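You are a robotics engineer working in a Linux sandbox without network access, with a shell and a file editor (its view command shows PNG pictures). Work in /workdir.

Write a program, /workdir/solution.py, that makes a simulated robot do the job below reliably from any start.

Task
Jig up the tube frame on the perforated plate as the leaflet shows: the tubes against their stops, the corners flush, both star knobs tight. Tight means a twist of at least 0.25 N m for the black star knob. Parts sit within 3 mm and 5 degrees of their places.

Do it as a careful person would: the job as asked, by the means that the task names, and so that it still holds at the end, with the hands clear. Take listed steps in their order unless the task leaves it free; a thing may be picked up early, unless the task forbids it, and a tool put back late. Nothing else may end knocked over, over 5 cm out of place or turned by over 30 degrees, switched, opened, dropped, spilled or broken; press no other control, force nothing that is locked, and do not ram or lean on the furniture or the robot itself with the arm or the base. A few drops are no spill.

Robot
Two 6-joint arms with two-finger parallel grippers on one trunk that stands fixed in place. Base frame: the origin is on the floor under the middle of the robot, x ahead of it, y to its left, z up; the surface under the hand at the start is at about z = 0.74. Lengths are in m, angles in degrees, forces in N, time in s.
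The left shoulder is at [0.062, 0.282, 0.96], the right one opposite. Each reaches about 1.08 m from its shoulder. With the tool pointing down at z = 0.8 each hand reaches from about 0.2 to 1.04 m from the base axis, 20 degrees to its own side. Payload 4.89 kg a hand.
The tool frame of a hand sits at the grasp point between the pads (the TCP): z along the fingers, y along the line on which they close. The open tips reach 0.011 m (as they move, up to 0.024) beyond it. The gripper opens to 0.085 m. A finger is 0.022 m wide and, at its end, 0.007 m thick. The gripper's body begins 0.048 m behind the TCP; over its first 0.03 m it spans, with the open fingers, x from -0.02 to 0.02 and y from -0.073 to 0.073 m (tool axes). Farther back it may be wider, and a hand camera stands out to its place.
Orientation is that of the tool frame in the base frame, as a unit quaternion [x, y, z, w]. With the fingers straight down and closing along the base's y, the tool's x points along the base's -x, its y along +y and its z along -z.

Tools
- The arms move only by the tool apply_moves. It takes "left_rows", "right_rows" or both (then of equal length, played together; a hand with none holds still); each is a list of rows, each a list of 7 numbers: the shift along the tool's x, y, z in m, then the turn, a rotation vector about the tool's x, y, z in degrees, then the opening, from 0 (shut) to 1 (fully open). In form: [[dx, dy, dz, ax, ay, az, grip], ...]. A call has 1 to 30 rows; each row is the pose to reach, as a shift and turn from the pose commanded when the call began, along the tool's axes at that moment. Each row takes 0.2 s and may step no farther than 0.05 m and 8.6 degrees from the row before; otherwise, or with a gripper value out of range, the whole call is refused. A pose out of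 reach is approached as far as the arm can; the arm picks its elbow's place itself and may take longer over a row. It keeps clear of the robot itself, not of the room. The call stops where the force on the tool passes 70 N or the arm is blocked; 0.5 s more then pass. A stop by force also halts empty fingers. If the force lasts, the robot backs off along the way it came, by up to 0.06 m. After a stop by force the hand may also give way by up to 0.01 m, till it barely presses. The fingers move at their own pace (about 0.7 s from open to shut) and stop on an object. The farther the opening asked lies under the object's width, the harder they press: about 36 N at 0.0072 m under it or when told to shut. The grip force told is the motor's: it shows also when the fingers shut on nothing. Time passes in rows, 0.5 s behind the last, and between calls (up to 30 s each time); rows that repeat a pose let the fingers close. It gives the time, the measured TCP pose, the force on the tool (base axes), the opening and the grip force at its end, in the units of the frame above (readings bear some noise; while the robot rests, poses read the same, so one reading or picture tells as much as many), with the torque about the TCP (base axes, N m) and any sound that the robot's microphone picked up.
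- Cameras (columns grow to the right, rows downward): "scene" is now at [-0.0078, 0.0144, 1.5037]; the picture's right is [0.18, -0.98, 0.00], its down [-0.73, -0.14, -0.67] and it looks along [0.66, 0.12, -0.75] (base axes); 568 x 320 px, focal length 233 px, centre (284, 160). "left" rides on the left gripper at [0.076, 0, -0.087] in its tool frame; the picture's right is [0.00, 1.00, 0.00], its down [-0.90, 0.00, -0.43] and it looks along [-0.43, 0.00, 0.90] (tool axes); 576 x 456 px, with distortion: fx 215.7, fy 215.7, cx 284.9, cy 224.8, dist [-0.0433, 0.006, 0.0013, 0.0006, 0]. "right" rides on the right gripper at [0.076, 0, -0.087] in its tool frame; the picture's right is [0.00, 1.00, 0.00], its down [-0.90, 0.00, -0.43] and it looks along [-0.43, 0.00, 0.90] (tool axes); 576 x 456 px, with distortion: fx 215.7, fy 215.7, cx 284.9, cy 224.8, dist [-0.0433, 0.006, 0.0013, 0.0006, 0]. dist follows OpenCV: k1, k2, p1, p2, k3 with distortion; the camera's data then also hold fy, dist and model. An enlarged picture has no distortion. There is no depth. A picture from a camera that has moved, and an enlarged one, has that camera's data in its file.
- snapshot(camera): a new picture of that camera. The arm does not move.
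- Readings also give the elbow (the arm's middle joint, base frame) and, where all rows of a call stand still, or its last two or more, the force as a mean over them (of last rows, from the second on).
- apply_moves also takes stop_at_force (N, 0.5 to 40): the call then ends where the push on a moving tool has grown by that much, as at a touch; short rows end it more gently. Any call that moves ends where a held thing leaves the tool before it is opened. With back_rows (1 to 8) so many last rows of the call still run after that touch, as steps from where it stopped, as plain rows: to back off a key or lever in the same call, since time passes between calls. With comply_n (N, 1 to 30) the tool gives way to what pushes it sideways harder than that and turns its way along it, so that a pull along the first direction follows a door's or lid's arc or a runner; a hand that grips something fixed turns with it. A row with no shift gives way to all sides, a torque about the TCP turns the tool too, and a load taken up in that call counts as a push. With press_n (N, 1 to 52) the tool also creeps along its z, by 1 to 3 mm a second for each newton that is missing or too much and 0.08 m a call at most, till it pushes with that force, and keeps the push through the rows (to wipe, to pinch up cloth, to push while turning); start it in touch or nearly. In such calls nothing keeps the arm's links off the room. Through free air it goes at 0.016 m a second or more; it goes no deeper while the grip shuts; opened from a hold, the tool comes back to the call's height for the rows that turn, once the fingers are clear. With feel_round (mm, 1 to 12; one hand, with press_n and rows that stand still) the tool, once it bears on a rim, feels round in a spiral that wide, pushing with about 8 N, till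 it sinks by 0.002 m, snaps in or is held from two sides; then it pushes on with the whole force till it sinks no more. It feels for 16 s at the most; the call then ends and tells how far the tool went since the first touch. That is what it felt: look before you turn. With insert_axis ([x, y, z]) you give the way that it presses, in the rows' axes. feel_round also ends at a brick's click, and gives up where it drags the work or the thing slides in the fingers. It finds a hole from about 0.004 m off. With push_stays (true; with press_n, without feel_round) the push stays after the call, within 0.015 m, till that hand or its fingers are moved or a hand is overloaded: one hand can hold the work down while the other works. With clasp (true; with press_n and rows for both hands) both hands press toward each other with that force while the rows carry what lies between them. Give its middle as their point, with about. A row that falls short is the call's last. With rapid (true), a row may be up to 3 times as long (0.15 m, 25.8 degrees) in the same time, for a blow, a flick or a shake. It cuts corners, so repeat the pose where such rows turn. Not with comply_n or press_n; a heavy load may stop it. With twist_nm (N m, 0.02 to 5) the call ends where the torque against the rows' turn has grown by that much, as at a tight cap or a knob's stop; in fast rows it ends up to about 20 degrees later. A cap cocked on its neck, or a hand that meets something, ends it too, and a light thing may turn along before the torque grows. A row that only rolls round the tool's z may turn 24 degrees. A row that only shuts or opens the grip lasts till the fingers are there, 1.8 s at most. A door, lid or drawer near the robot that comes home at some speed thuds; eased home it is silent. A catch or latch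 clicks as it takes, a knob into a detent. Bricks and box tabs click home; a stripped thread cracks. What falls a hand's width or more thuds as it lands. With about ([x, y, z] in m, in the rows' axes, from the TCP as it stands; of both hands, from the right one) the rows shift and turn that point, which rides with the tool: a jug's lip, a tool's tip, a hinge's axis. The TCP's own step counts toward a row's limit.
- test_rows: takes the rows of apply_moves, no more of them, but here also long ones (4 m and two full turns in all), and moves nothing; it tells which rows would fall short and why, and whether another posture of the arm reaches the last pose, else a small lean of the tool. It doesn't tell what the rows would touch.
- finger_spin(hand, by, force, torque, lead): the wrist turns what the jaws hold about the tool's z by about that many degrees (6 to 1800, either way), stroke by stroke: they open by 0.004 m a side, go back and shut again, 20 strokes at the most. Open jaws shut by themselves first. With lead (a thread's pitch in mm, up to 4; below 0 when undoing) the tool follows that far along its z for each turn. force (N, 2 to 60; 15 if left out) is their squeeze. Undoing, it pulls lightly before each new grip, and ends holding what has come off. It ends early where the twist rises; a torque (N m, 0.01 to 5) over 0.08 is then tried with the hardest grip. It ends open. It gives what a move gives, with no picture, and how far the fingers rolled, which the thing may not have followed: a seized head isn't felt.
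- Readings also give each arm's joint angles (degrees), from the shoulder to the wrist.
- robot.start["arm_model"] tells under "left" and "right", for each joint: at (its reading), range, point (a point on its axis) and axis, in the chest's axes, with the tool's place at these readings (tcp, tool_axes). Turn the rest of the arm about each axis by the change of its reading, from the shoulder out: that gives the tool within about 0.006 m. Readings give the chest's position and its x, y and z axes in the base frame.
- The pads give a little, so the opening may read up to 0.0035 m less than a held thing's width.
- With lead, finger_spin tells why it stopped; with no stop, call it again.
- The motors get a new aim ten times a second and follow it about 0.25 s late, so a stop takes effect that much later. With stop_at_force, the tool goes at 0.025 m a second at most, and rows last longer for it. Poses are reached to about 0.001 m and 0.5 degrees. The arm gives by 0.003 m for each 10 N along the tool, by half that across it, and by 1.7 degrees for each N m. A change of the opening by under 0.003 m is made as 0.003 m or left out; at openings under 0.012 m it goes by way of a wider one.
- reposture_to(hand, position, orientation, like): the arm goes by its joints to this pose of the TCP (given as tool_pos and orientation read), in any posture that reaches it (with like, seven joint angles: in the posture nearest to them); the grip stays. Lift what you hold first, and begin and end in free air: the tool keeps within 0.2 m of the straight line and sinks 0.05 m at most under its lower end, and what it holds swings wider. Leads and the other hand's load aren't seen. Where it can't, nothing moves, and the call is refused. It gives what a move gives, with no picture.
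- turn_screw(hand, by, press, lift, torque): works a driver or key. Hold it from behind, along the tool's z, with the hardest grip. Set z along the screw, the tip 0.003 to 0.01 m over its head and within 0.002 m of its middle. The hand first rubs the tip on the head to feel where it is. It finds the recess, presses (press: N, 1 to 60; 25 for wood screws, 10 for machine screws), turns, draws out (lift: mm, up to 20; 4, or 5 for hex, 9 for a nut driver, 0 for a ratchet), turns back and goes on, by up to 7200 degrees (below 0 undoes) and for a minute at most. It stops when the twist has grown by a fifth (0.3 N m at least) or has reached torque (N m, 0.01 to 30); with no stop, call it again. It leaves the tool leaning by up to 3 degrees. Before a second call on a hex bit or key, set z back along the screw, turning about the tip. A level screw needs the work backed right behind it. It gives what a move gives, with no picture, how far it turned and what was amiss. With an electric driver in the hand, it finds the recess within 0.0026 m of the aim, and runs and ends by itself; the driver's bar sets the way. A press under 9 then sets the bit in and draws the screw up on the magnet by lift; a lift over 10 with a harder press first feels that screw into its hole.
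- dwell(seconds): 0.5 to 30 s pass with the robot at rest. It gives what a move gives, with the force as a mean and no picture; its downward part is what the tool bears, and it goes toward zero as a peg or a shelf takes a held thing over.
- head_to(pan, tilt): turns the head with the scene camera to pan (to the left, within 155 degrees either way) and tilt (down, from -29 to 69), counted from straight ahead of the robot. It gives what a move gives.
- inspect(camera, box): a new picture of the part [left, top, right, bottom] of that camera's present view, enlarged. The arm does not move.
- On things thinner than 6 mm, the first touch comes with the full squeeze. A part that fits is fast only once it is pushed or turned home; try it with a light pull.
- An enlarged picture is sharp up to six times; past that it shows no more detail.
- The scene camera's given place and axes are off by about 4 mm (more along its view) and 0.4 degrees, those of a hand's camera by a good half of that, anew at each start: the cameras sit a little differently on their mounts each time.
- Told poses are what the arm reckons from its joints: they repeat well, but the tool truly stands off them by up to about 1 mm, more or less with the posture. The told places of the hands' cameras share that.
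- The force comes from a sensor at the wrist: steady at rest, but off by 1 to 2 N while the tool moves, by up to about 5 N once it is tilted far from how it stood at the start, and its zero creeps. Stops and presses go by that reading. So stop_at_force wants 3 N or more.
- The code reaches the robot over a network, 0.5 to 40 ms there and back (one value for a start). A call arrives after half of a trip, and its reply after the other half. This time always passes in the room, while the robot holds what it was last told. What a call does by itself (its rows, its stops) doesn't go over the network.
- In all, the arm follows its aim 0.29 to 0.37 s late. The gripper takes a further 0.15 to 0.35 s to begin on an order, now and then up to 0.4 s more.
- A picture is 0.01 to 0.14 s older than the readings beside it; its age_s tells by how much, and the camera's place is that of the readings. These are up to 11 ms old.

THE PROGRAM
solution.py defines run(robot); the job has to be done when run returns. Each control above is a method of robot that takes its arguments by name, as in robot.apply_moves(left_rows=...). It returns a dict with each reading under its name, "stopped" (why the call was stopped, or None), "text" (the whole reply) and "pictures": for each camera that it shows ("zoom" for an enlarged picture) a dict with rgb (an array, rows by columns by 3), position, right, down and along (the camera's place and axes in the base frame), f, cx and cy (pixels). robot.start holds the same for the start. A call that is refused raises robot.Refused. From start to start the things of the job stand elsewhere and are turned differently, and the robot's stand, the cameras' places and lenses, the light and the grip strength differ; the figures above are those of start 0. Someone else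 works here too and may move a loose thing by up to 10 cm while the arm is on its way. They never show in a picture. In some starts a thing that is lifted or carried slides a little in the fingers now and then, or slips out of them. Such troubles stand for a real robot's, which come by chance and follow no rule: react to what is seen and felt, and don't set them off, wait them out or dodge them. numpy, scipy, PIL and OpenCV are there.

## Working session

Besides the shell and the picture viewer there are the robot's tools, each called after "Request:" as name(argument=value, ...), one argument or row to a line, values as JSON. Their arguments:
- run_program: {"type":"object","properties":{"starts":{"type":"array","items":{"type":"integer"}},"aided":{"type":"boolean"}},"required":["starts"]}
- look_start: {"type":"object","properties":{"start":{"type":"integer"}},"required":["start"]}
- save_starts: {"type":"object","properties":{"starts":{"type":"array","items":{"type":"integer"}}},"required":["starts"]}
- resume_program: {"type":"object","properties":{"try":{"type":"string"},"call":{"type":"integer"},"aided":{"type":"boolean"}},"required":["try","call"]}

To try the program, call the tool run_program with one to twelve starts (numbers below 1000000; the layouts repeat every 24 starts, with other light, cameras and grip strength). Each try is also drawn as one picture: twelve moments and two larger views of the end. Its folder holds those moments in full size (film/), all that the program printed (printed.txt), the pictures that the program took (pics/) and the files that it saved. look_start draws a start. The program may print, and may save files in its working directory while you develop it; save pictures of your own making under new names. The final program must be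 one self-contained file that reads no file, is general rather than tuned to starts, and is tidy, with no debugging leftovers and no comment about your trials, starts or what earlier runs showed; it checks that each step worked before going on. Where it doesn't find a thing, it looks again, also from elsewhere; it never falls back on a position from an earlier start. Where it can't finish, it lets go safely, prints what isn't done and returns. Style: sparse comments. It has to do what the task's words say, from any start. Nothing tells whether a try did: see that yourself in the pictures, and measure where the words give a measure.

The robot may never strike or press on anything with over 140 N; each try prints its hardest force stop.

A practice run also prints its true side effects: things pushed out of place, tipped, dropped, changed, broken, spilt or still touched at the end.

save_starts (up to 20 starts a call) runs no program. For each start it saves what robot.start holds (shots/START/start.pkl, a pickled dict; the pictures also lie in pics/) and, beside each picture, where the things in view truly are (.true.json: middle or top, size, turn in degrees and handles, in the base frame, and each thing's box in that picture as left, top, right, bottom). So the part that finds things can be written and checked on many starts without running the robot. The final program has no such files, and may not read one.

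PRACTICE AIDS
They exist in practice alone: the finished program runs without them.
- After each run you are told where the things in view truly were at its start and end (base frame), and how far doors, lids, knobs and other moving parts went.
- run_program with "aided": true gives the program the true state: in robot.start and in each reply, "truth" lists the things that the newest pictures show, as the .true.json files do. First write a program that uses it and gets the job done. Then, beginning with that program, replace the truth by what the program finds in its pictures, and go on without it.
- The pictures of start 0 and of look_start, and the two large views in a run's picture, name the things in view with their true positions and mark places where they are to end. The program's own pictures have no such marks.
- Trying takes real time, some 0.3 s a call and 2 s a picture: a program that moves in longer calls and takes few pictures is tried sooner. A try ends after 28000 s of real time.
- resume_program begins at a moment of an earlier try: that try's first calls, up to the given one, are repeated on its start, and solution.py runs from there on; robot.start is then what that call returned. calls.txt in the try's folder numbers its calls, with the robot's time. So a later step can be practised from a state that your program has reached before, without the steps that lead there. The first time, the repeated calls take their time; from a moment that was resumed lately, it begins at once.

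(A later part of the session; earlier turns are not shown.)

```bash
cd /workdir && cat src/p3_finding.py src/p4_arm.py
```

```text
# ---------------------------------------------------------------- finding things

CELL = 2 * MM
ROOM = 35 * MM
BY_SIZE = ("long tube", "cross plate", "bar", "short tube", "knob", "ring", "pin", "stop")


@cache
def outline_mask(kind, tilt):
    """A resting part's outline from above, on a grid, and the height at which it lies."""
    part = Part.resting(kind, (0, 0), 0, tilt=tilt)
    half = CELL * np.ceil(max(part.shape.radius, part.shape.height / 2) / CELL + 6)
    heights = np.arange(0.5 * MM, 0.05, MM)
    grids = [level_grid((-half, -half), (half + MM, half + MM), z, CELL) for z in heights]
    layers = np.array([part.shape.contains(part.pose.to_local(grid)) for grid in grids])
    areas = layers.sum((1, 2))
    height = heights[areas >= (0.99 if tilt == 90 else 0.8) * areas.max()].max()
    return layers.any(0).astype(np.float32), height


def filled(view, part):
    """How well nearly all of the part's face has its colour."""
    mask, height = outline_mask(part.kind, part.tilt)
    cells = np.argwhere(cv2.erode(mask, np.ones((3, 3))) > 0) - (len(mask) - 1) / 2
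    level = Part.resting(part.kind, (0, 0), 0, tilt=part.tilt).pose
    face = (part.pose @ level.inverse()).to_world(np.c_[cells * CELL, np.full(len(cells), height)])
    seen = view.shows(face)
    if seen.mean() < 0.3:
        return 0.0
    values = sample(view.colour(part.colour), view.project(face[seen]))
    return float(np.percentile(values, 12 if part.colour == "metal" else 30))


def angle_step(shape):
    return float(np.clip(0.2 / shape.radius, 1.5, 10))


def confirmed(view, part, span):
    """The part fitted to the edges within span of its place, or None if it isn't there."""
    shape, pivot = part.shape, part.middle
    motions, yaws, spins = SLIDE, [0], [0]
    if not part.round:
        motions, yaws = SLIDE_AND_TURN, np.array([-1, 0, 1]) * min(span / shape.radius * 20, 6)
    if part.kind == "knob":
        motions, spins = np.vstack([motions, turn_about(part.axis)]), range(0, 60, 10)
    poses = [part.turned(rot_z(yaw) @ part.pose.R @ rot_z(spin)).pose for yaw, spin in product(yaws, spins)]
    pose = search([view], shape, poses, np.eye(3)[:2], (span, span))[0]
    pose, agree = refine([view], shape, pose, motions, pivot=pivot, reaches=(3, 2, 1.5))
    part = replace(part, pose=pose, merit=agree)
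    if isinstance(shape, Block):
        return part if agree > 0.35 and filled(view, part) > 0.25 else None
    close = view.pixel_size(pivot) < 0.7 * MM
    return part if close and agree > 0.45 or agree > 0.2 and filled(view, part) > 0.25 else None


def contrast(views, part):
    """How much more of the part's colour lies within its outline than in a band round it; metal also shines."""
    within, round_it = [[(0, 0)]], [[(0, 0)]]
    for view in views:
        body, size = np.zeros(view.free.shape, np.uint8), 2 * int(5 * MM / view.pixel_size(part.middle)) + 1
        for points in part.surfaces(1):
            cv2.fillConvexPoly(body, cv2.convexHull(view.project(points).astype(np.int32)), 1)
        band = cv2.dilate(body, np.ones((size, size), np.uint8)) - body
        for pixels, mask in ((within, body * view.free > 0), (round_it, band * view.free > 0)):
            pixels.append(np.c_[view.colour(part.colour)[mask], view.tones[mask, 2]])
    colour, light = np.concatenate(within).mean(0) - np.concatenate(round_it).mean(0)
    return float(max(colour, min(2 * colour, light, 0.7)) if part.colour == "metal" else colour)


def fitted(views, part, motions):
    doubt = [5 if motion[:3].any() else 10 for motion in motions]
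    pose, agree = refine(views, part.shape, part.pose, motions, doubt, part.middle, reaches=(7, 5, 4, 3, 2, 1.5))
    return Part(part.kind, pose, agree + contrast(views, Part(part.kind, pose)))


def located(views, guess):
    """The best fit of a part that lies near the guess in any attitude, from views of several sides."""
    shape, step = guess.shape, angle_step(guess.shape)
    if isinstance(shape, Block):
        turns = [guess.pose.R @ rot_z(yaw * step) @ rot_y(pitch) @ turn([roll, 0, 0])
                 for yaw in range(-2, 3) for pitch in np.arange(-24, 25, 2 * step) for roll in (0, -20, 20)]
        spans = (shape.length / 6, 12 * MM, 15 * MM)
    else:
        turns = [rot_z(yaw) @ rot_y(tilt) @ rot_z(spin) for tilt in range(0, 91 if guess.kind == "ring" else 181, 18)
                 for yaw in np.linspace(0, 360, int(20 * np.sin(np.radians(tilt))) + 1, endpoint=False)
                 for spin in ((0, 20, 40) if guess.kind == "knob" else (0,))]
        spans = (12 * MM, 12 * MM, 15 * MM)
    poses = search(views, shape, [guess.turned(R).pose for R in turns], rot_z(guess.pose.yaw).T, spans, steps=6)
    rough = [part for part in (Part(guess.kind, pose) for pose in poses[:130]) if not sunk(part)]
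    starts = [guess] + rough[:4] + sorted(rough[4:], key=lambda part: -contrast(views, part))[:5]
    return max((fitted(views, part, FREE) for part in starts), key=lambda part: part.merit - sunk(part))


def overlap(a, b):
    return min(outside(solid, a.skin(0.01)).min() for solid in b.solids()) < -5 * MM


def sunk(part):
    return part.heights()[0] < TABLE - 6 * MM


def perched(part):
    """Whether the part stands out higher than it would on the table or in the rack."""
    return part.heights()[1] > Part.resting(part.kind, (0, 0), TABLE, tilt=part.tilt).heights()[1] + 8 * MM


def best_first(parts):
    return sorted(parts, key=lambda part: -part.merit)


def best_view(views, part):
    skin = part.skin(0.01)
    return max(views, key=lambda view: view.shows(skin).mean() ** 4 / np.linalg.norm(view.camera.p - part.middle) ** 2)


class Survey:
    """Views of a level patch, searched as one picture from above."""

    def __init__(self, views, low, high):
        self.views, self.low, self.high = views, low, high

    def picture(self, colour, z):
        grid = level_grid(self.low, self.high, z, CELL)
        total, weights = np.zeros((2, *grid.shape[:2]), np.float32)
        for view in self.views:
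            uv = view.project(grid)
            weight = (sample(view.free, uv) > 0.99) / np.linalg.norm(grid - view.camera.p, axis=2) ** 8
            total += weight * sample(view.colour(colour), uv)
            weights += weight
        return total / np.maximum(weights, 1e-9)

    def candidates(self, kind, floor, tilt=0, most=1):
        """Places where the part's outline is filled with its colour and its surroundings are not."""
        mask, height = outline_mask(kind, tilt)
        picture = self.picture(COLOURS.get(kind, "metal"), floor + height) ** (1 if floor < PLATE_TOP else 2)
        shape, yaws = SHAPES[kind], [0.0]
        if tilt % 180 or isinstance(shape, Block):
            yaws = np.arange(0, 360 if tilt else 180, angle_step(shape)) - 90
        best, best_yaw = np.zeros((2, *picture.shape), np.float32)
        for yaw in yaws:
            turned = cv2.warpAffine(mask, cv2.getRotationMatrix2D(((len(mask) - 1) / 2,) * 2, yaw, 1), mask.shape)
            border = cv2.dilate(turned, cv2.getStructuringElement(cv2.MORPH_ELLIPSE, (7, 7))) - turned
            kernel = turned / turned.sum() - border / border.sum()
            score = cv2.filter2D(picture, -1, kernel, borderType=cv2.BORDER_REPLICATE)
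            best_yaw[score > best] = yaw
            best = np.maximum(best, score)
        grid, found = level_grid(self.low, self.high, floor, CELL), []
        while len(found) < most and best.max() > 0.12:
            at = np.unravel_index(best.argmax(), best.shape)
            part = replace(Part.resting(kind, grid[at], floor, float(best_yaw[at]), tilt), merit=float(best[at]))
            found.append(part)
            for solid in part.solids():
                best[outside(solid, grid) < 6 * MM] = 0
        return found

    def parts(self, rack):
        """The parts that rest on the table or stand in the rack."""
        found = []
        for kind in BY_SIZE:
            fits = []
            for tilt in TILTS.get(kind, (0,)):
                for guess in self.candidates(kind, TABLE, tilt, COUNTS[kind] + 8):
                    if rack and outside(rack.solids()[0], guess.middle) < -5 * MM:
                        guess = guess.shifted(UP * (RACK_TOP - TABLE - SHANK * (kind in ("stop", "pin") and tilt == 0)))
                    if not any(overlap(guess, other) for other in found):
                        if part := confirmed(best_view(self.views, guess), guess, 6 * MM):
                            fits.append(replace(part, merit=(part.merit + 0.3) * guess.merit ** 2 * (1 if tilt in (0, 90) else 0.7)))
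            for part in best_first(fits):
                if sum(p.kind == kind for p in found) < COUNTS[kind] and not any(overlap(part, p) for p in found):
                    found.append(part)
        return found


def unobstructed(view, solids, z, margin=0.0):
    """The view without as much of the solids as stands higher than z."""
    return view.without([foot.to_world(surface(a + margin, b and b + margin, max(z - foot.p[2], 0), top - foot.p[2], 0.03))
                         for foot, a, b, top in solids if top > z + 0.1 * MM])


def solids_of(parts):
    return [solid for part in parts for solid in part.solids()]


class Bench:
    """What stands on the table."""

    def __init__(self, plate):
        self.plate = plate
        self.leaflet = self.rack = None
        self.loose, self.placed, self.misses = [], [], []
        self.bare = self.corners = None

    def on_plate(self, y, a, b, bottom, top):
        return Solid(self.plate @ Pose([0, y * MM, bottom - PLATE_TOP]), a * MM, b and b * MM, top)

    @property
    def slab(self):
        return self.on_plate(0, 125, 175, PLATE_UNDERSIDE, PLATE_TOP)

    def fixtures(self):
        """The plate with its feet, studs and nuts."""
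        solids = [self.slab]
        for side in (-1, 1):
            solids += [self.on_plate(side * 125, 147, 16, TABLE, TABLE + 8 * MM),
                       self.on_plate(side * 100, 5, None, PLATE_TOP, STUD_TOP),
                       self.on_plate(side * 100, 9.5, None, PLATE_TOP, PLATE_TOP + 10 * MM)]
        return solids

    def tent(self):
        """The leaflet, which stands like a roof behind its front edge."""
        return [Solid(self.leaflet.pose @ Pose([0.083, 0, 0]), 0.098 - 0.095 * share, 0.213, TABLE + 0.019 + 0.285 * share)
                for share in np.arange(0, 1, 1 / 15) if self.leaflet]

    def solids(self, but=None):
        parts = [part for part in [self.rack] + self.loose + self.placed if part and part is not but]
        return self.fixtures() + self.tent() + solids_of(parts)

    def inland(self, points):
        """How far the points are from the table's nearest edge."""
        xy = np.asarray(points)[..., :2]
        return np.minimum(xy - self.corners[0], self.corners[1] - xy).min(-1)

    def supports(self, part):
        """The heights of the table and of all that lies under the part."""
        skin = part.skin(0.01)
        return [TABLE] + [solid.top for solid in self.solids(but=part) if outside(solid, skin).min() < 3 * MM]

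    def clear_view(self, view, part):
        return unobstructed(view, self.solids(but=part), part.heights()[1] - 5 * MM)

    def survey(self, views, floor=TABLE):
        views = [unobstructed(unobstructed(view, self.tent(), TABLE), self.fixtures(), floor) for view in views]
        return Survey(views, *(self.plate.p[:2] + [[-0.25, -0.68], [0.45, 0.68]]))

    def missing(self, kind):
        return COUNTS[kind] - sum(part.kind == kind for part in self.loose + self.placed)

    def take_stock(self, views):
        """Find the leaflet, the rack, the loose parts and the bare spots of the table."""
        behind = Survey(self.survey(views).views, *(self.plate.p[:2] + [[0.12, -0.45], [0.4, 0.45]]))
        for leaflet in behind.candidates("leaflet", TABLE):
            self.leaflet = leaflet
        table = self.survey(views)
        for rack in table.candidates("rack", TABLE):
            self.rack = confirmed(best_view(table.views, rack), rack, 25 * MM) or rack
        self.loose = table.parts(self.rack)
        room = cv2.distanceTransform(np.pad(table.picture("wood", TABLE) > 0.5, 1).astype(np.uint8), cv2.DIST_L2, 3)
        grid, roomy = level_grid(table.low, table.high, TABLE, CELL), room[1:-1, 1:-1] * CELL > ROOM
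        self.bare = grid[::10, ::10][roomy[::10, ::10]]
        self.corners = grid[roomy, :2].min(0) - ROOM, grid[roomy, :2].max(0) + ROOM

    def still_there(self, views, part):
        seen = confirmed(best_view([self.clear_view(view, part) for view in views], part), part, 4 * MM)
        return seen is not None and apart(seen.middle, part.middle) < 4 * MM

    def suspects(self, views, kind):
        """Patches of a kind's colour that no known part accounts for, as guesses at several heights."""
        alike = solids_of(p for p in self.loose + self.placed if COLOURS.get(p.kind) == COLOURS.get(kind))
        views, guesses = [unobstructed(view, alike, TABLE, 2 * MM) for view in views], []
        for floor in np.arange(TABLE, STUD_TOP, 22 * MM):
            survey, kept = self.survey(views, floor), []
            for guess in best_first(g for tilt in TILTS.get(kind, (0,)) for g in survey.candidates(kind, floor, tilt, 8)):
                if (self.inland(guess.middle) > 0 and floor < max(self.supports(guess)) + 12 * MM
                        and all(apart(guess.middle, other.middle) > 12 * MM for other in kept)):
                    kept.append(guess)
            guesses += kept
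        return best_first(guesses)

    def under_edge(self, views, kind, side):
        """The likeliest places for a small part under the plate's edge on one side."""
        guesses = []
        for tilt, x, y in product(TILTS.get(kind, (0,)), range(-125, 126, 10), (154, 166)):
            for yaw in range(0, 360, 90) if tilt % 180 else (0,):
                guess = Part.resting(kind, self.plate.to_world([x * MM, side * y * MM, 0]), TABLE, yaw, tilt)
                if guess.heights()[1] < PLATE_UNDERSIDE:
                    guesses.append(guess)
        views = [self.clear_view(view, guesses[0]) for view in views if guesses]
        return best_first(replace(guess, merit=contrast(views, guess)) for guess in guesses)[:3]

    def stray(self, views, guesses):
        """The part that the views show near the guesses, or None. It rests flat unless it clearly fits better askew."""
        for count in (len(guesses), 2):
            guesses = best_first(located([self.clear_view(view, g) for view in views], g) for g in guesses[:count])
        for part in guesses:
            if part.merit > 0.7 and not any(p.shape.contains(p.pose.to_local(part.middle)) for p in self.loose + self.placed):
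                floors = self.supports(part)
                if part.kind in ("stop", "pin") and part.tilt == 0:
                    floors += [floor - SHANK for floor in floors if floor in (PLATE_TOP, RACK_TOP)]
                floor = min(floors, key=lambda z: abs(z - part.heights()[0]))
                flat = fitted([self.clear_view(view, part) for view in views], part.settled(floor), SLIDE_AND_TURN)
                gap = abs(flat.skin(1) - part.skin(1))[:, 2].max()
                return flat if gap < 3 * MM or gap < 8 * MM and flat.merit > part.merit - 0.12 else part
        return None

    def tucked(self, part):
        """Whether the plate's edge keeps the part from being lifted."""
        skin = part.skin(0.01)
        return part.middle[2] < PLATE_UNDERSIDE and outside(self.slab, skin).min() < 0.5 * MM

    def covered(self, part):
        return any(other.heights()[0] > part.heights()[1] - MM and overlap(other, part) for other in self.placed)


# ---------------------------------------------------------------- arms
# An aim is [x, y, z, yaw, lean]: the fingers always close along a level line, and lean
# tips them about that line, away from the hand's camera.

WRIST = np.array([0, 0, -0.24])


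def aim_at(point, yaw=0.0, lean=0.0):
    return np.array([*point, yaw, lean], float)


def tool_pose(aim):
    return Pose(aim[:3], rot_z(aim[3]) @ rot_y(-aim[4]) @ DOWN)


def aim_of(tool, near_yaw):
    yaw = near_yaw + wrap(heading(tool.R[:, 1]) - 90 - near_yaw)
    ahead = rot_z(-yaw) @ tool.R[:, 2]
    return aim_at(tool.p, yaw, np.degrees(np.arctan2(ahead[0], -ahead[2])))


def shifted(aim, shift):
    return aim + np.r_[shift, 0, 0]


def raised(aim, by):
    return shifted(aim, UP * by)


def backed(aim):
    return shifted(aim, -0.06 * tool_pose(aim).R[:, 2])


def at_height(aim, z):
    return raised(aim, z - aim[2])


class Arm:
    def __init__(self, robot, side):
        self.robot, self.side = robot, side
        self.sign = 1 if side == "left" else -1
        start = robot.start
        model = start["arm_model"][side]
        used = [i for i, (low, high) in enumerate(model["range"]) if high > low]
        chest = Pose(start["chest position"], np.array(start["chest axes"]).T)
        self.used = used
        self.home = np.array(model["at"])[used]
        self.limits = np.array(model["range"])[used]
        self.points = chest.to_world(np.array(model["point"])[used])
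        self.axes = unit(np.array(model["axis"])[used] @ chest.R.T)
        self.home_tool = chest @ Pose(model["tcp"], np.array(model["tool_axes"]).T)
        self.read(start)
        self.grip = min(self.opening / FULL_OPENING, 1.0)
        self.mount = None
        self.lens = View(start["pictures"][side])
        self.camera_on_tool = self.tool.inverse() @ self.lens.told

    def read(self, reply):
        self.reply = reply
        self.tool = Pose(reply[self.side + "_tool_pos"], Rotation.from_quat(reply[self.side + "_orientation"]).as_matrix())
        self.force = np.array(reply[self.side + "_force"])
        self.torque = np.array(reply[self.side + "_wrist_torque"])
        self.opening = reply[self.side + "_gripper_width"]
        self.joints = np.array(reply[self.side + "_joint angles"])[self.used]
        self.aim = aim_of(self.tool, self.sign * (self.joints[5] - self.joints[0]))
        return reply

    def easy_yaw(self, point):
        """The yaw at which the last joint is in the middle of its range."""
        return heading(point - self.points[0]) + self.sign * 10

    def near(self, aim):
        """A quick test: the wrist is near enough to the shoulder, and clear of the trunk and the other arm."""
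        wrist = tool_pose(aim).to_world(WRIST)
        return wrist[0] > 0.36 and self.sign * wrist[1] > -0.26 and apart(wrist, self.points[0]) < 0.94

    def solve(self, aim):
        """Joint angles for the aim in the arm's working posture, or None beyond its reach."""
        goal = tool_pose(aim)
        swing = -self.sign * self.easy_yaw(goal.to_world(WRIST))
        joints = np.array([swing, 25, 85, 110, 90, swing + self.sign * aim[3]], float)
        for _ in range(25):
            links, columns = Pose([0, 0, 0]), []
            for point, axis, R in zip(self.points, self.axes, turn(self.axes * (joints - self.home)[:, None])):
                columns.append((links.to_world(point), links.R @ axis))
                links = links @ Pose(point - R @ point, R)
            tool = links @ self.home_tool
            error = np.r_[goal.p - tool.p, 0.3 * np.radians(turn_of(goal.R @ tool.R.T))]
            if np.linalg.norm(error) < 0.5 * MM:
                within = (joints > self.limits[:, 0] + 8).all() and (joints < self.limits[:, 1] - 8).all()
                return joints if within and joints[2] > 18 else None
            points, axes = (np.array(c) for c in zip(*columns))
            J = np.hstack([np.cross(axes, tool.p - points), 0.3 * axes]).T
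            step = np.degrees(np.linalg.solve(J.T @ J + 1e-5 * np.eye(6), J.T @ error))
            joints += step * min(1, 25 / abs(step).max())
        return None

    def reaches(self, *aims):
        return all(self.near(aim) and self.solve(aim) is not None for aim in aims)

    def play(self, rows, **options):
        rows = [[float(v) for v in row] + [float(self.grip)] for row in rows]
        return self.read(self.robot.apply_moves(**{self.side + "_rows": rows}, **options))

    def row_to(self, aim):
        step = self.tool.inverse() @ tool_pose(aim)
        return np.r_[step.p, turn_of(step.R)]

    def move(self, *aims, step=0.045, settle=1, **options):
        """Go through the aims on straight lines. Gives the reason if the move was stopped."""
        path, here = [], self.aim
        for aim in aims:
            change = aim - here
            count = max(np.linalg.norm(change[:3]) / step, np.hypot(*change[3:]) / 8)
            if count > 0.02 or aim is aims[-1]:
                shares = np.linspace(0, 1, int(np.ceil(count + 1e-6)) + 1)[1:]
                if count > 0.4 and not options:
                    shares = np.insert(shares, -1, 1 - 0.2 / len(shares))
                path += [here + share * change for share in shares]
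            here = aim
        path += [here] * settle
        while path:
            part, path = path[:30], path[30:]
            while abs(part[-1][3] - self.aim[3]) > 170 or abs(np.array(part)[:, 3] - self.aim[3]).max() > 170:
                path.insert(0, part.pop())
            stopped = self.play([self.row_to(aim) for aim in part], **options)["stopped"]
            short = np.linalg.norm(self.tool.p - part[-1][:3])
            if not stopped and 6 * MM < short < 15 * MM:
                stopped = self.play([self.row_to(part[-1])] * 2, **options)["stopped"]
            if stopped or np.linalg.norm(self.tool.p - part[-1][:3]) > 6 * MM:
                return stopped or "the hand fell short"
        return None

    def roll(self, angle, sink=0.0, step=22, **options):
        count = int(np.ceil(abs(angle) / step))
        return self.play([[0, 0, sink * k / count, 0, 0, angle * k / count] for k in range(1, count + 1)], **options)

    def set_opening(self, opening):
        self.grip = min(opening / FULL_OPENING, 1.0)

    def fingers_to(self, opening):
        self.set_opening(opening)
        self.play([np.zeros(6)])

    def look(self, points=None, box=None):
        """An enlarged picture of the box, or of what lies round the points."""
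        if box is None:
            uv = self.lens.project(np.asarray(points), self.tool @ self.camera_on_tool)
            size = np.array(self.lens.rgb.shape[1::-1])
            low, high = np.clip(uv.min(0), 0, size), np.clip(uv.max(0), 0, size)
            half = np.clip(((high - low) / size).max(), 1 / 6, 1) * size / 2
            middle = np.clip((low + high) / 2, half, size - half)
            box = [*(middle - half), *(middle + half)]
        reply = self.robot.inspect(camera=self.side, box=[int(round(v)) for v in box])
        return View(reply["pictures"]["zoom"], self.mount, self.tool, self.opening, self.lens.wood)
```

```bash
cd /workdir && cat src/p5_planner.py
```

```text
# ---------------------------------------------------------------- planning

# Width across the grip, its height on the upright part, and the lowest place for the finger tips (mm).
GRIPS = {"stop": (25, 31, 23), "pin": (12, 34, 27.5), "ring": (28, 5.5, 1.5), "knob": (44, 20, 13.5),
         "long tube": (25, 15, 7), "short tube": (25, 15, 7), "cross plate": (40, 6, 1.8), "bar": (40, 7, 2.5)}
PAD = 11 * MM
AWKWARD = 9.0


@dataclass(eq=False)
class Grasp:
    held: Pose
    width: float
    opening: float
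    cost: float

    @property
    def hand(self):
        return np.concatenate([hand_points(self.opening), hand_points(self.width)[::3]])


@dataclass
class Transfer:
    arm: Arm
    part: Part
    pick: np.ndarray
    cost: float
    grasp: Grasp
    goal: Part
    place: np.ndarray

    @property
    def swept(self):
        return tool_pose(self.pick).to_world(self.grasp.hand)


@dataclass
class Slide:
    """Moves a part over the table by the shifts: pinched from this opening, or pressed on with shut fingers."""
    arm: Arm
    part: Part
    pick: np.ndarray
    cost: float
    opening: float
    shifts: list
    goal: Part
    swept: np.ndarray


def grip_sites(kind, tilt):
    """Where a resting part can be pinched: width, height on its axis, lowest tip height, yaw and cost."""
    shape = SHAPES[kind]
    if tilt == 0:
        return [(*np.array(GRIPS[kind]) * MM, 0, 0)]
    sites = [(2 * r, (z0 + z1) / 2, 2 * MM, 0, 2 * (r < shape.radius)) for r, _, z0, z1 in shape.solids]
    if tilt == 90:
        sites.append((shape.height, shape.height / 2, 2 * MM, 90, 2))
        sites += [(*site[:3], site[3] + 180, site[4]) for site in sites]
    return sites


@cache
def grasps(kind, tilt, slack):
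    """Ways to hold a resting part, the best first; slack widens the opening."""
    part, found = Part.resting(kind, (0, 0), 0, tilt=tilt), []
    block = isinstance(part.shape, Block)
    leans = (0, 20, -20, 40, -40, 45, -45, -50) if tilt else (0, 12, -12, 20 if kind == "ring" else 24)
    offsets = [x for x in range(-48, 49, 8) if abs(x) < part.shape.length / MM / 2 - 12] if block else (0, -5, 5, -8, 8)
    for (width, height, lowest, yaw, cost), lean, offset in product(grip_sites(kind, tilt), leans, offsets):
        R = tool_pose(aim_at([0, 0, 0], yaw, lean)).R
        anchor = part.pose.to_world(height * UP) + offset * MM * (part.axis if block else R[:, 0])
        depth = min((anchor[2] - lowest - PAD * abs(R[2, 0])) / -R[2, 2], 9 * MM)
        held = Pose(anchor + (depth - tip_reach(width)) * R[:, 2], R).inverse() @ part.pose
        if depth > 0 and not part.shape.contains(held.to_local(hand_points(width + 2 * MM))).any():
            cost += (0 if tilt else abs(lean) / 10) + (offset / (30 if block else 5)) ** 2
            found += [Grasp(held, width, width + slack + spare * MM, cost + extra) for spare, extra in ((10, 0), (5, 1.5))]
    return sorted(found, key=lambda grasp: grasp.cost)


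def hover(part):
    """The height over its grip from which the hand's camera takes in the whole part."""
    return max(0.06, part.shape.radius)


def clear_height(aims, body, solids, margin):
    """The lowest height at which the body (points in the tool frame) clears the solids at all the aims."""
    height = 0.0
    for aim in aims:
        points = tool_pose(at_height(aim, 0)).to_world(body)
        height = max(height, TABLE + margin - points[:, 2].min())
        for solid in solids:
            low = points[points[:, 2] + height < solid.top + margin]
            low = low[outside(solid, low) < margin]
            if len(low):
                height = solid.top + margin - low[:, 2].min()
    return height


def swept(points, shifts):
    """The points as they pass through the shifts, one after the other."""
    legs = zip([0 * UP, *shifts], shifts)
    return np.concatenate([points + shift for a, b in legs for shift in np.linspace(a, b, int(apart(a, b) / 0.01) + 2)])


def cheapest(actions, enough=2.0):
    best = None
    for action in filter(None, actions):
        if best is None or action.cost < best.cost:
            best = action
        if best.cost < enough:
            break
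    return best


class Planner:
    """Finds the next thing to do with one loose part."""

    def __init__(self, bench, arms, part):
        self.bench, self.arms, self.part = bench, arms, part
        self.solids = bench.solids(but=part)
        self.aim = cache(self.aim)

    def risk(self, aim, points, under=False):
        """The cost of bringing the hand's points there: for tight room and for having missed there before."""
        gap = min(clearance(points, self.solids, under), 6 * (points[:, 2].min() - TABLE)) / MM
        misses = sum(apart(aim, miss) < 6 * MM and abs(wrap(aim[3] - miss[3], 180)) < 25 for miss in self.bench.misses)
        return max(7 - gap, 0) ** 2 / 8 + AWKWARD * misses if gap > 0.5 else np.inf

    def aim(self, arm, grasp, part):
        """The cost and aim of the best way to hold the part, where it is, with this grasp."""
        pose, spins = part.level, (0, 180)
        if part.round:
            pose, spins = Pose(pose.p, self.bench.plate.R @ rot_y(part.tilt)), np.arange(0, 360, 7.5)
        easy, options = arm.easy_yaw(pose.p), []
        for spin in spins:
            tool = pose @ Pose([0, 0, 0], rot_z(spin)) @ grasp.held.inverse()
            if abs(tool.R[2, 1]) < 0.1 and tool.R[2, 2] < -0.6 and (aim := aim_of(tool, easy))[4] < 46:
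                stretch = max(apart(aim, arm.points[0]) - 0.8, 0)
                options.append((((aim[3] - easy) / 130) ** 2 + 4 * stretch, aim))
        best, hand = (np.inf, None), grasp.hand
        for cost, aim in sorted(options, key=lambda option: option[0]):
            if cost < best[0] and arm.near(aim):
                cost += self.risk(aim, tool_pose(aim).to_world(hand))
                if cost < best[0] and arm.reaches(aim, raised(aim, hover(part) + 0.04)):
                    best = (cost, aim)
        return best

    def transfer(self, part, goal):
        rolled = abs(part.pose.R[2, 1]) * part.shape.height if isinstance(part.shape, Block) else 0
        if self.bench.tucked(part):
            return None
        best = None
        for grasp, (rank, arm) in product(grasps(part.kind, part.tilt, round(rolled, 3)), enumerate(self.arms)):
            cost, limit = grasp.cost + 0.4 * rank, best.cost if best else np.inf
            if cost < limit:
                pick_cost, pick = self.aim(arm, grasp, part)
                if cost + pick_cost < limit:
                    place_cost, place = self.aim(arm, grasp, goal)
                    if cost + pick_cost + place_cost < limit:
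                        best = Transfer(arm, part, pick, cost + pick_cost + place_cost, grasp, goal, place)
        return best

    def rests(self, part, tilt, most):
        """Ways to put the part down on roomy spots of the table, the nearest spots first."""
        spots = self.bench.bare
        room = np.min([outside(solid, spots) for solid in self.solids], 0)
        effort = (np.linalg.norm(spots - part.middle, axis=1) + 2 * np.maximum(spots[:, 0] - 0.75, 0)
                  + 6 * np.maximum(0.13 - self.bench.inland(spots), 0) - 2 * np.minimum(room, 0.1))
        effort[room < part.shape.radius + 0.025] = np.inf
        yaws = range(0, 360, 45) if tilt == 90 else (0, 90) if isinstance(part.shape, Block) else (0,)
        for _ in range(most):
            if np.isfinite(effort).any():
                spot = spots[effort.argmin()]
                effort[np.linalg.norm(spots - spot, axis=1) < 0.09] = np.inf
                yield from (Part.resting(part.kind, spot, TABLE, yaw, tilt) for yaw in yaws)

    def to_table(self, part, tilt):
        return cheapest(self.transfer(part, rest) for rest in self.rests(part, tilt, 5))

    def advance(self, part, goal):
        """Take an upright part to its goal, and turn any other a quarter turn toward upright."""
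        return self.to_table(part, max(part.tilt - 90, 0)) if part.tilt else self.transfer(part, goal)

    def relay(self, part, goal):
        """Move the part to a spot from which it can advance."""
        for rest in self.rests(part, part.tilt, 25):
            first = self.transfer(part, rest)
            then = first and self.advance(rest, goal)
            if then and then.cost < AWKWARD:
                return replace(first, cost=first.cost + then.cost + 3)
        return None

    def slide(self, slides, goal):
        """A good one of the slides that scrape nothing and leave the part where it can advance."""
        least = min(clearance(self.part.skin(), self.solids, under=True), 0) - 0.5 * MM

        def fits(slide):
            path = swept(slide.goal.skin() - slide.shifts[-1], slide.shifts)
            middle, slab = slide.goal.middle, self.bench.slab
            room = self.bench.inland(middle) if middle[2] < PLATE_TOP else -outside(slab, middle)
            return room > 0.025 and not self.bench.tucked(slide.goal) and clearance(path, self.solids, under=True) > least

        def followed_up(slide):
            then = self.advance(slide.goal, goal) or self.relay(slide.goal, goal)
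            return then and replace(slide, cost=slide.cost / 2 + then.cost + 1)

        return cheapest(map(followed_up, islice(filter(fits, slides), 12)), AWKWARD)

    def drags(self):
        """Ways to slide a low, flat part with the shut fingers pressing on its top."""
        part, skin = self.part, self.part.skin()
        low, top = part.heights()
        if part.tilt % 180 or top - low > 28 * MM or min(abs(low - TABLE), abs(low - PLATE_TOP)) > 3 * MM:
            return
        crown = skin[skin[:, 2] > top - 0.5 * MM].mean(0) + UP * tip_reach(0)
        for distance, angle in product((0.025, 0.05, 0.08, 0.12), (90, -90, 0, 180, 45, -45, 135, -135)):
            way, drags = rot_z(part.bearing + angle)[:, 0], []
            for arm, lead, yaw in product(self.arms, (0, 8, 18), (0, 90)):
                easy, shift = arm.easy_yaw(crown), way * distance
                pick = aim_at(crown + lead * MM * way, easy + wrap(heading(way) + yaw - easy, 180))
                hand = swept(tool_pose(pick).to_world(hand_points(0.0)), [shift])
                cost = lead / 4 + self.risk(pick, hand)
                if np.isfinite(cost) and arm.reaches(pick, shifted(pick, shift), raised(pick, hover(part))):
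                    drags.append(Slide(arm, part, pick, cost, 0.0, [shift], part.shifted(shift), hand))
            yield from filter(None, [cheapest(drags, 0)])

    def pinches(self, out, beyond):
        """Slides with no way yet: the fingers close along the plate's edge, lean in under it, and square the part to it."""
        part = self.part
        square = part.turned(rot_z(wrap(heading(out) - part.bearing, 90)) @ part.pose.R)
        width, span = (round(np.ptp(p.skin() @ np.cross(UP, out)), 3) for p in (square, part))
        opening = max(width, span) + 12 * MM
        for arm, lean, side, inward in product(self.arms, (0, 15, 30, 40), (1, -1), (0, 6 * MM)) if span < 0.06 else ():
            sin, cos = np.sin(np.radians(lean)), np.cos(np.radians(lean))
            height = max(1.5 * MM + PAD * sin, 4 * MM)
            nearest = (PAD + 3 * MM - (PLATE_UNDERSIDE - TABLE - height) * sin) / cos
            tip = np.r_[(part.middle + out * max(nearest - beyond, -inward))[:2], TABLE + height]
            easy = arm.easy_yaw(tip)
            pick = aim_at(tip, easy + wrap(heading(side * out) - easy), -side * lean)
            across, _, along = tool_pose(pick).to_local(part.middle)
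            off = max(abs(across) - PAD + 4 * MM, along + 3 * MM, 0)
            pick = shifted(pick, -tip_reach(width) * tool_pose(pick).R[:, 2])
            if off < 10 * MM and arm.reaches(pick, backed(pick)):
                hand = tool_pose(pick).to_world(np.concatenate([hand_points(opening), hand_points(width)]))
                cost = off / (2 * MM) + lean / 50 + self.risk(pick, hand, under=True)
                yield Slide(arm, part, pick, cost, opening, [], square, hand[hand[:, 2] < STUD_TOP + 0.02])

    def draws(self):
        """Ways to pinch a part at or under the plate's edge and draw it into the open."""
        slab, middle = self.bench.slab, self.part.middle
        local = slab.foot.to_local(middle)[:2]
        beyond = abs(local) - slab[1:3]
        for k in np.argsort(-beyond) if beyond.max() < 0.03 and middle[2] < PLATE_UNDERSIDE else ():
            out = slab.foot.R[:, k] * np.sign(local[k])
            pinches = sorted((p for p in self.pinches(out, beyond[k]) if np.isfinite(p.cost)), key=lambda p: p.cost)
            for pinch, distance, side, outward in product(pinches[:4], np.arange(0, 0.2, 0.02), (1, -1), (0.05 - beyond[k], 0)):
                aside = side * distance * np.cross(UP, out)
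                shifts = [aside, aside + outward * out]
                end, path = shifted(pinch.pick, shifts[1]), swept(pinch.swept, shifts)
                cost = max(pinch.cost, self.risk(end, path, under=True), self.risk(end, pinch.swept + shifts[1]))
                if np.isfinite(cost) and pinch.arm.reaches(end, backed(end)):
                    yield replace(pinch, cost=cost, shifts=shifts, goal=pinch.goal.shifted(shifts[1]), swept=path)

    def detours(self, goal):
        yield self.relay(self.part, goal)
        yield self.slide(self.draws(), goal)
        yield self.slide(self.drags(), goal)

    def make_room(self, goal):
        """Move away the loose part that is most in the way."""
        alone = copy.copy(self.bench)
        alone.loose, others = [self.part], [part for part in self.bench.loose if part is not self.part]
        planner = Planner(alone, self.arms, self.part)
        then = cheapest(chain([planner.advance(self.part, goal)], planner.detours(goal)), AWKWARD)
        if then and others:
            other = min(others, key=lambda part: clearance(then.swept, part.solids()))
            planner = Planner(self.bench, self.arms, other)
            for place in (self.part, then.goal):
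                planner.solids.append(Solid(Pose(place.middle), place.shape.radius + 0.06, None, TABLE - 0.01))
            if clearance(then.swept, other.solids()) < 5 * MM and (first := planner.to_table(other, other.tilt)):
                return replace(first, cost=first.cost + then.cost + 4)
        return None


def next_action(bench, arms, goal):
    """The next transfer or slide toward the goal, or None. Parts that lie on other things are taken down first."""
    for part in sorted(filter(perched, bench.loose), key=lambda part: -part.middle[2]):
        planner = Planner(bench, arms, part)
        if action := cheapest(planner.to_table(part, tilt) for tilt in sorted({max(part.tilt - 90, 0), part.tilt})):
            return action
    parts = sorted((p for p in bench.loose if p.kind == goal.kind), key=lambda p: (p.tilt, apart(p.middle, goal.middle)))
    planners = [Planner(bench, arms, part) for part in parts]
    best = cheapest(planner.advance(planner.part, goal) for planner in planners)
    detours = (detour for planner in planners for detour in planner.detours(goal))
    return cheapest(chain([best], detours, (planner.make_room(goal) for planner in planners)), AWKWARD)
```

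```bash
cd /workdir && sed -n 1,260p src/p6_job.py
```

```text
# ---------------------------------------------------------------- the job

WIDE = [108, 0, 468, 285]
LOOKOUT = 1.05
THREAD = 9 * MM


def steps():
    """The leaflet's steps: kind, name of the place, and the part's pose in the plate's frame."""
    def at(kind, names, z):
        return [(kind, name, Pose(hole(name) + UP * z * MM)) for name in names]

    return (at("stop", ("B1", "F1", "A3", "G3", "B5", "F5"), -18) + at("pin", ("D2", "D4"), -18)
            + [("long tube", name, Pose([x * MM, 0, 0], rot_z(90))) for name, x in (("B5-F5", 75), ("B1-F1", -75))]
            + [("short tube", name, Pose([0, y * MM, 0])) for name, y in (("A3", 125), ("G3", -125))]
            + at("cross plate", ("D3",), 8) + at("bar", STUDS, 25) + at("ring", STUDS, 37) + at("knob", STUDS, 55))


class Surprise(Exception):
    """Things are not as they were last seen."""


class Unfinished(Exception):
    """The job can't go on."""


def aligned(aim, held, goal):
    """The aim, near this one, that brings a held part (its pose in the tool frame) to the goal."""
    aim, tool = aim.copy(), tool_pose(aim)
    part = tool @ held
    aim[4] -= np.degrees(np.arcsin(np.cross(part.R[:, 2], goal.pose.R[:, 2]) @ tool.R[:, 1]))
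    if isinstance(goal.shape, Block):
        aim[3] += wrap(goal.pose.yaw - part.yaw, 180)
    aim[:3] = goal.pose.p - tool_pose(aim).R @ held.p
    return aim


def around(part, margin):
    skin = part.skin(0.02)
    return np.concatenate([skin + shift for shift in circle(margin, 0, count=8)[0]])


def fit_held(view, load):
    """The held part's pose in the tool frame, as the picture shows it."""
    tool, shape = view.tool, load.shape
    pose, pivot = tool @ load.pose, tool.to_world(UP * 0.015)
    across = tool.R[:, 1]
    along = np.cross(across, UP)
    motions = np.array([shift_along(along), shift_along(across), turn_about(UP), shift_along(UP), turn_about(across)])
    doubt = [3, 1, 20 if load.kind == "knob" else 0.5, 3, 5]
    steady, agree = refine([view], shape, pose, motions[:3], doubt[:3], pivot, held=True, reaches=(5, 3, 2, 1.5))
    poses = [moved(pose, motions[4:], [pitch], pivot) for pitch in (0, -2, 2, -5, 5, -9, 9, -14, 14, -20, 20)]
    ends_show = (abs(view.outline(shape, pose, held=True)[3][:, 0]) < 0.7).sum() >= 10
    slid = search([view], shape, poses, (along, UP), (10 * MM * ends_show, 10 * MM), held=True)[0]
    slid, slid_agree = refine([view], shape, slid, motions, doubt, pivot, held=True)
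    return tool.inverse() @ (slid if slid_agree > agree + 0.15 else steady)


def between(aims):
    """Closely spaced aims on the straight lines through these."""
    path = []
    for a, b in zip(aims, aims[1:]):
        count = int(max(apart(a, b) / 0.015, apart(a[3:], b[3:]) / 6)) + 2
        path += [a + share * (b - a) for share in np.linspace(0, 1, count)]
    return path


class Job:
    def __init__(self, robot):
        self.robot = robot
        self.arms = [Arm(robot, side) for side in ("right", "left")]
        self.bench = None
        self.grasp = self.load = None
        self.goals, self.doubtful, self.tight = [], [], []

    @property
    def arm(self):
        return self.arms[0]

    # -------- moving

    def go(self, *aims, **options):
        stopped = self.arm.move(*aims, **options)
        if stopped:
            raise Surprise(stopped)

    def feel(self, aim, force=8):
        """Go gently straight above the aim and on to it. Gives the reason if the hand was stopped."""
        return self.arm.move(at_height(aim, self.arm.aim[2]), aim, step=4 * MM, stop_at_force=force)

    def travel(self, aim, above=0.0, opening=None):
        """Rise, cross over as low as is clear, and come to a clear height over the aim."""
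        arm, margin = self.arm, 12 * MM
        openings = {arm.opening, arm.opening if opening is None else opening}
        body = np.concatenate([hand_points(round(min(w, FULL_OPENING), 3)) for w in openings])
        if self.load:
            body = np.concatenate([body, self.load.skin()])
        solids = self.bench.solids() if self.bench else []
        end = max(clear_height([aim], body, solids, margin), aim[2] + above)
        # A leaning hand that swings round far out may leave the arm's reach, so it can go by way of no lean.
        ways = ([aim], [np.r_[arm.aim[:4], 0], np.r_[aim[:4], 0], aim])
        way = min(ways, key=lambda aims: np.mean([not arm.reaches(at_height(a, end + 0.03))
                                                  for a in between([arm.aim, *aims])[::3]]))
        path = between([arm.aim, *way])
        sag = 0.1 * self.load.shape.radius if self.load and len(path) > 2 else 0
        cross = clear_height(path, body, solids, margin) + sag
        step = 0.035 if self.load else 0.047
        if cross > arm.aim[2] + 2 * MM:
            self.go(at_height(arm.aim, cross), step=step, settle=0)
        if opening is not None:
            arm.set_opening(opening)
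        if cross > end + 2 * MM or len(way) > 1:
            self.go(*(at_height(a, cross) for a in way), step=step, settle=0)
        self.go(at_height(aim, end), step=step, settle=2)

    def park(self):
        self.travel(aim_at([0.42, self.arm.sign * 0.62, LOOKOUT]), opening=FULL_OPENING)

    def use(self, arm):
        if arm is not self.arm:
            self.park()
            self.arms.reverse()

    def use_for(self, part):
        """Work with an arm that reaches over the part, the present one if it does."""
        point = part.middle + UP * (hover(part) + 0.02)
        self.use(min(self.arms, key=lambda arm: not arm.reaches(aim_at(point, arm.easy_yaw(point)))))
        return self.arm

    def look_from(self, point, yaw=0, lean=0, at=None):
        """A picture, wide or of these points, with the hand at the point or as near to there as it gets."""
        arm = self.arm
        aim = aim_at([max(point[0], 0.38), arm.sign * max(arm.sign * point[1], -0.25), point[2]], yaw, lean)
        for _ in range(20):
            if not arm.reaches(aim):
                aim[:2] -= 0.012 * unit(aim[:2] - arm.points[0][:2])
                aim[4] += 1.5
        self.travel(aim, opening=FULL_OPENING)
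        return arm.look(box=WIDE) if at is None else arm.look(at)

    # -------- looking

    def find_bench(self):
        pictures = self.robot.start["pictures"]
        views = [View(pictures["scene"])] + [View(pictures[arm.side], None, arm.tool, arm.opening) for arm in self.arms]
        plate = find_plate(views)
        self.use(self.arms[1])
        for pan, tilt in ((0, 45), (25, 50), (-25, 50), (0, 60)):
            if plate is None:
                self.park()
                self.robot.head_to(pan=pan, tilt=tilt)
                plate = find_plate([View(self.robot.snapshot(camera="scene")["pictures"]["scene"])])
        if plate is None:
            raise Unfinished("the plate is not in sight")
        self.bench = Bench(plate)

    def calibrate(self):
        views, sign = [], self.arm.sign
        for x, y, z, yaw in ((-0.03, 0.06, 0.2, 0), (-0.05, -0.01, 0.15, -65), (-0.06, 0.06, 0.15, 55),
                             (-0.08, 0, 0.25, -30), (-0.05, 0.1, 0.25, 30)):
            views.append(self.look_from(self.bench.plate.p + [x, sign * y, z], sign * yaw))
            found = calibrate(views, self.bench.plate) if len(views) >= 3 else None
            if found:
                self.arm.mount, self.bench.plate = found
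                return
        raise Unfinished("the plate's holes can't be made out")

    def look_round(self, nudge=0.0):
        """Pictures of the whole table, from both hands."""
        views = []
        for arm in list(self.arms):
            self.use(arm)
            if arm.mount is None:
                self.calibrate()
            middle = (0, 0.02) if arm.side == "left" else (0.19, 0.02)
            for x, y in np.array([middle, (0, 0.24), (0.22, 0.26), (0.22, 0.48), (0, 0.48)]) + nudge:
                views.append(self.look_from([*(self.bench.plate.p[:2] + [x, arm.sign * y]), LOOKOUT]))
        return views

    def take_stock(self):
        views = self.look_round()
        self.bench.take_stock(views)
        self.search(views)

    def study(self, guesses):
        """Look at a spot from four sides. Gives the stray part that lies there, or None."""
        spot = guesses[0].middle
        self.use(self.arms[int(self.arm.sign * spot[1] < -0.1)])
        points = np.concatenate([around(guess, 0.08) for guess in guesses])
        views = [self.look_from([spot[0] + x, spot[1] + y, LOOKOUT - 0.08], at=points)
                 for x, y in ((0.03, 0.12), (0.1, 0), (0.03, -0.12), (-0.06, 0))]
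        return self.bench.stray(views, guesses)

    def peek(self, side, kinds):
        """Look in under the plate's edge on one side for parts of these kinds."""
        plate = self.bench.plate
        self.use(self.arms[int(self.arm.sign != side)])
        points = plate.to_world([[x, side * 0.155, z] for x in (-0.15, 0.15) for z in (-0.07, 0.01)])
        views = [self.look_from(plate.to_world([x, side * 0.27, 0.055]), -90 * side, 45, points) for x in (-0.09, 0, 0.09)]
        for kind in kinds:
            guesses = self.bench.under_edge(views, kind, side)
            self.bench.loose += filter(None, [self.bench.stray(views, guesses)])

    def look_again(self, nudge):
        """Keep the loose parts that are still where they were, and search for the others."""
        bench = self.bench
        self.empty_hand()
        self.arm.move(at_height(self.arm.aim, max(self.arm.aim[2], LOOKOUT - 0.1)))
        views = self.look_round(nudge)
        bench.loose = [part for part in bench.loose if bench.still_there(views, part)]
        self.search(views)
        self.doubtful = [part for part in bench.placed if isinstance(part.shape, Block)]

    def search(self, views):
        bench = self.bench
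        guesses = best_first(guess for kind in COUNTS if bench.missing(kind) for guess in bench.suspects(views, kind))
        for _ in range(4 + 2 * sum(map(bench.missing, COUNTS))):
            if guesses:
                near = [guess for guess in guesses if apart(guess.middle, guesses[0].middle) < 0.04]
                bench.loose += filter(None, [self.study(near[:6])])
                guesses = [guess for guess in guesses if guess not in near and bench.missing(guess.kind)]
        for side in (1, -1):
            if kinds := list(filter(bench.missing, ("stop", "pin", "ring", "knob"))):
                self.peek(side, kinds)

    def plate_near(self, view, point):
        """The plate's pose by the holes in this view, true at the point; None if too few of them show."""
        bodies = [part.skin(0.02) for part in self.bench.placed]
        if self.load:
            bodies.append(view.tool.to_world(self.load.skin(0.02)))
        view, shape = view.without(bodies), SHAPES["plate"]
        if len(view.outline(shape, self.bench.plate)[0]) < 50:
            return None
        pose = search([view], shape, [self.bench.plate], np.eye(3)[:2], (5 * MM, 5 * MM))[0]
        pose, agree = refine([view], shape, pose, SLIDE_AND_TURN, (5, 5, 0.5), point)
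        return pose if agree > 0.3 else None

    def as_seen(self, view, part):
        """Where the arm that took the view reckons a place on the plate to be."""
        plate = self.plate_near(view, part.pose.p)
        if plate is None:
            raise Surprise("the plate's holes don't show")
        return replace(part, pose=plate @ self.bench.plate.inverse() @ part.pose)

    def look_at(self, part):
        """Update a loose part from close by. Gives the shift from the bench's places to this arm's."""
        view = self.arm.look(around(part, 0.06))
        seen = confirmed(self.bench.clear_view(view, part), part, 6 * MM)
        if seen is None:
            raise Surprise(f"the {part.kind} is no longer there")
        plate = self.plate_near(view, seen.middle) if outside(self.bench.slab, seen.middle) < 0.06 else None
        shift = plate.to_world(self.bench.plate.to_local(seen.middle)) - seen.middle if plate else np.zeros(3)
        part.pose = seen.pose.shifted(-shift)
        return shift

    # -------- handling

    def holding(self):
```

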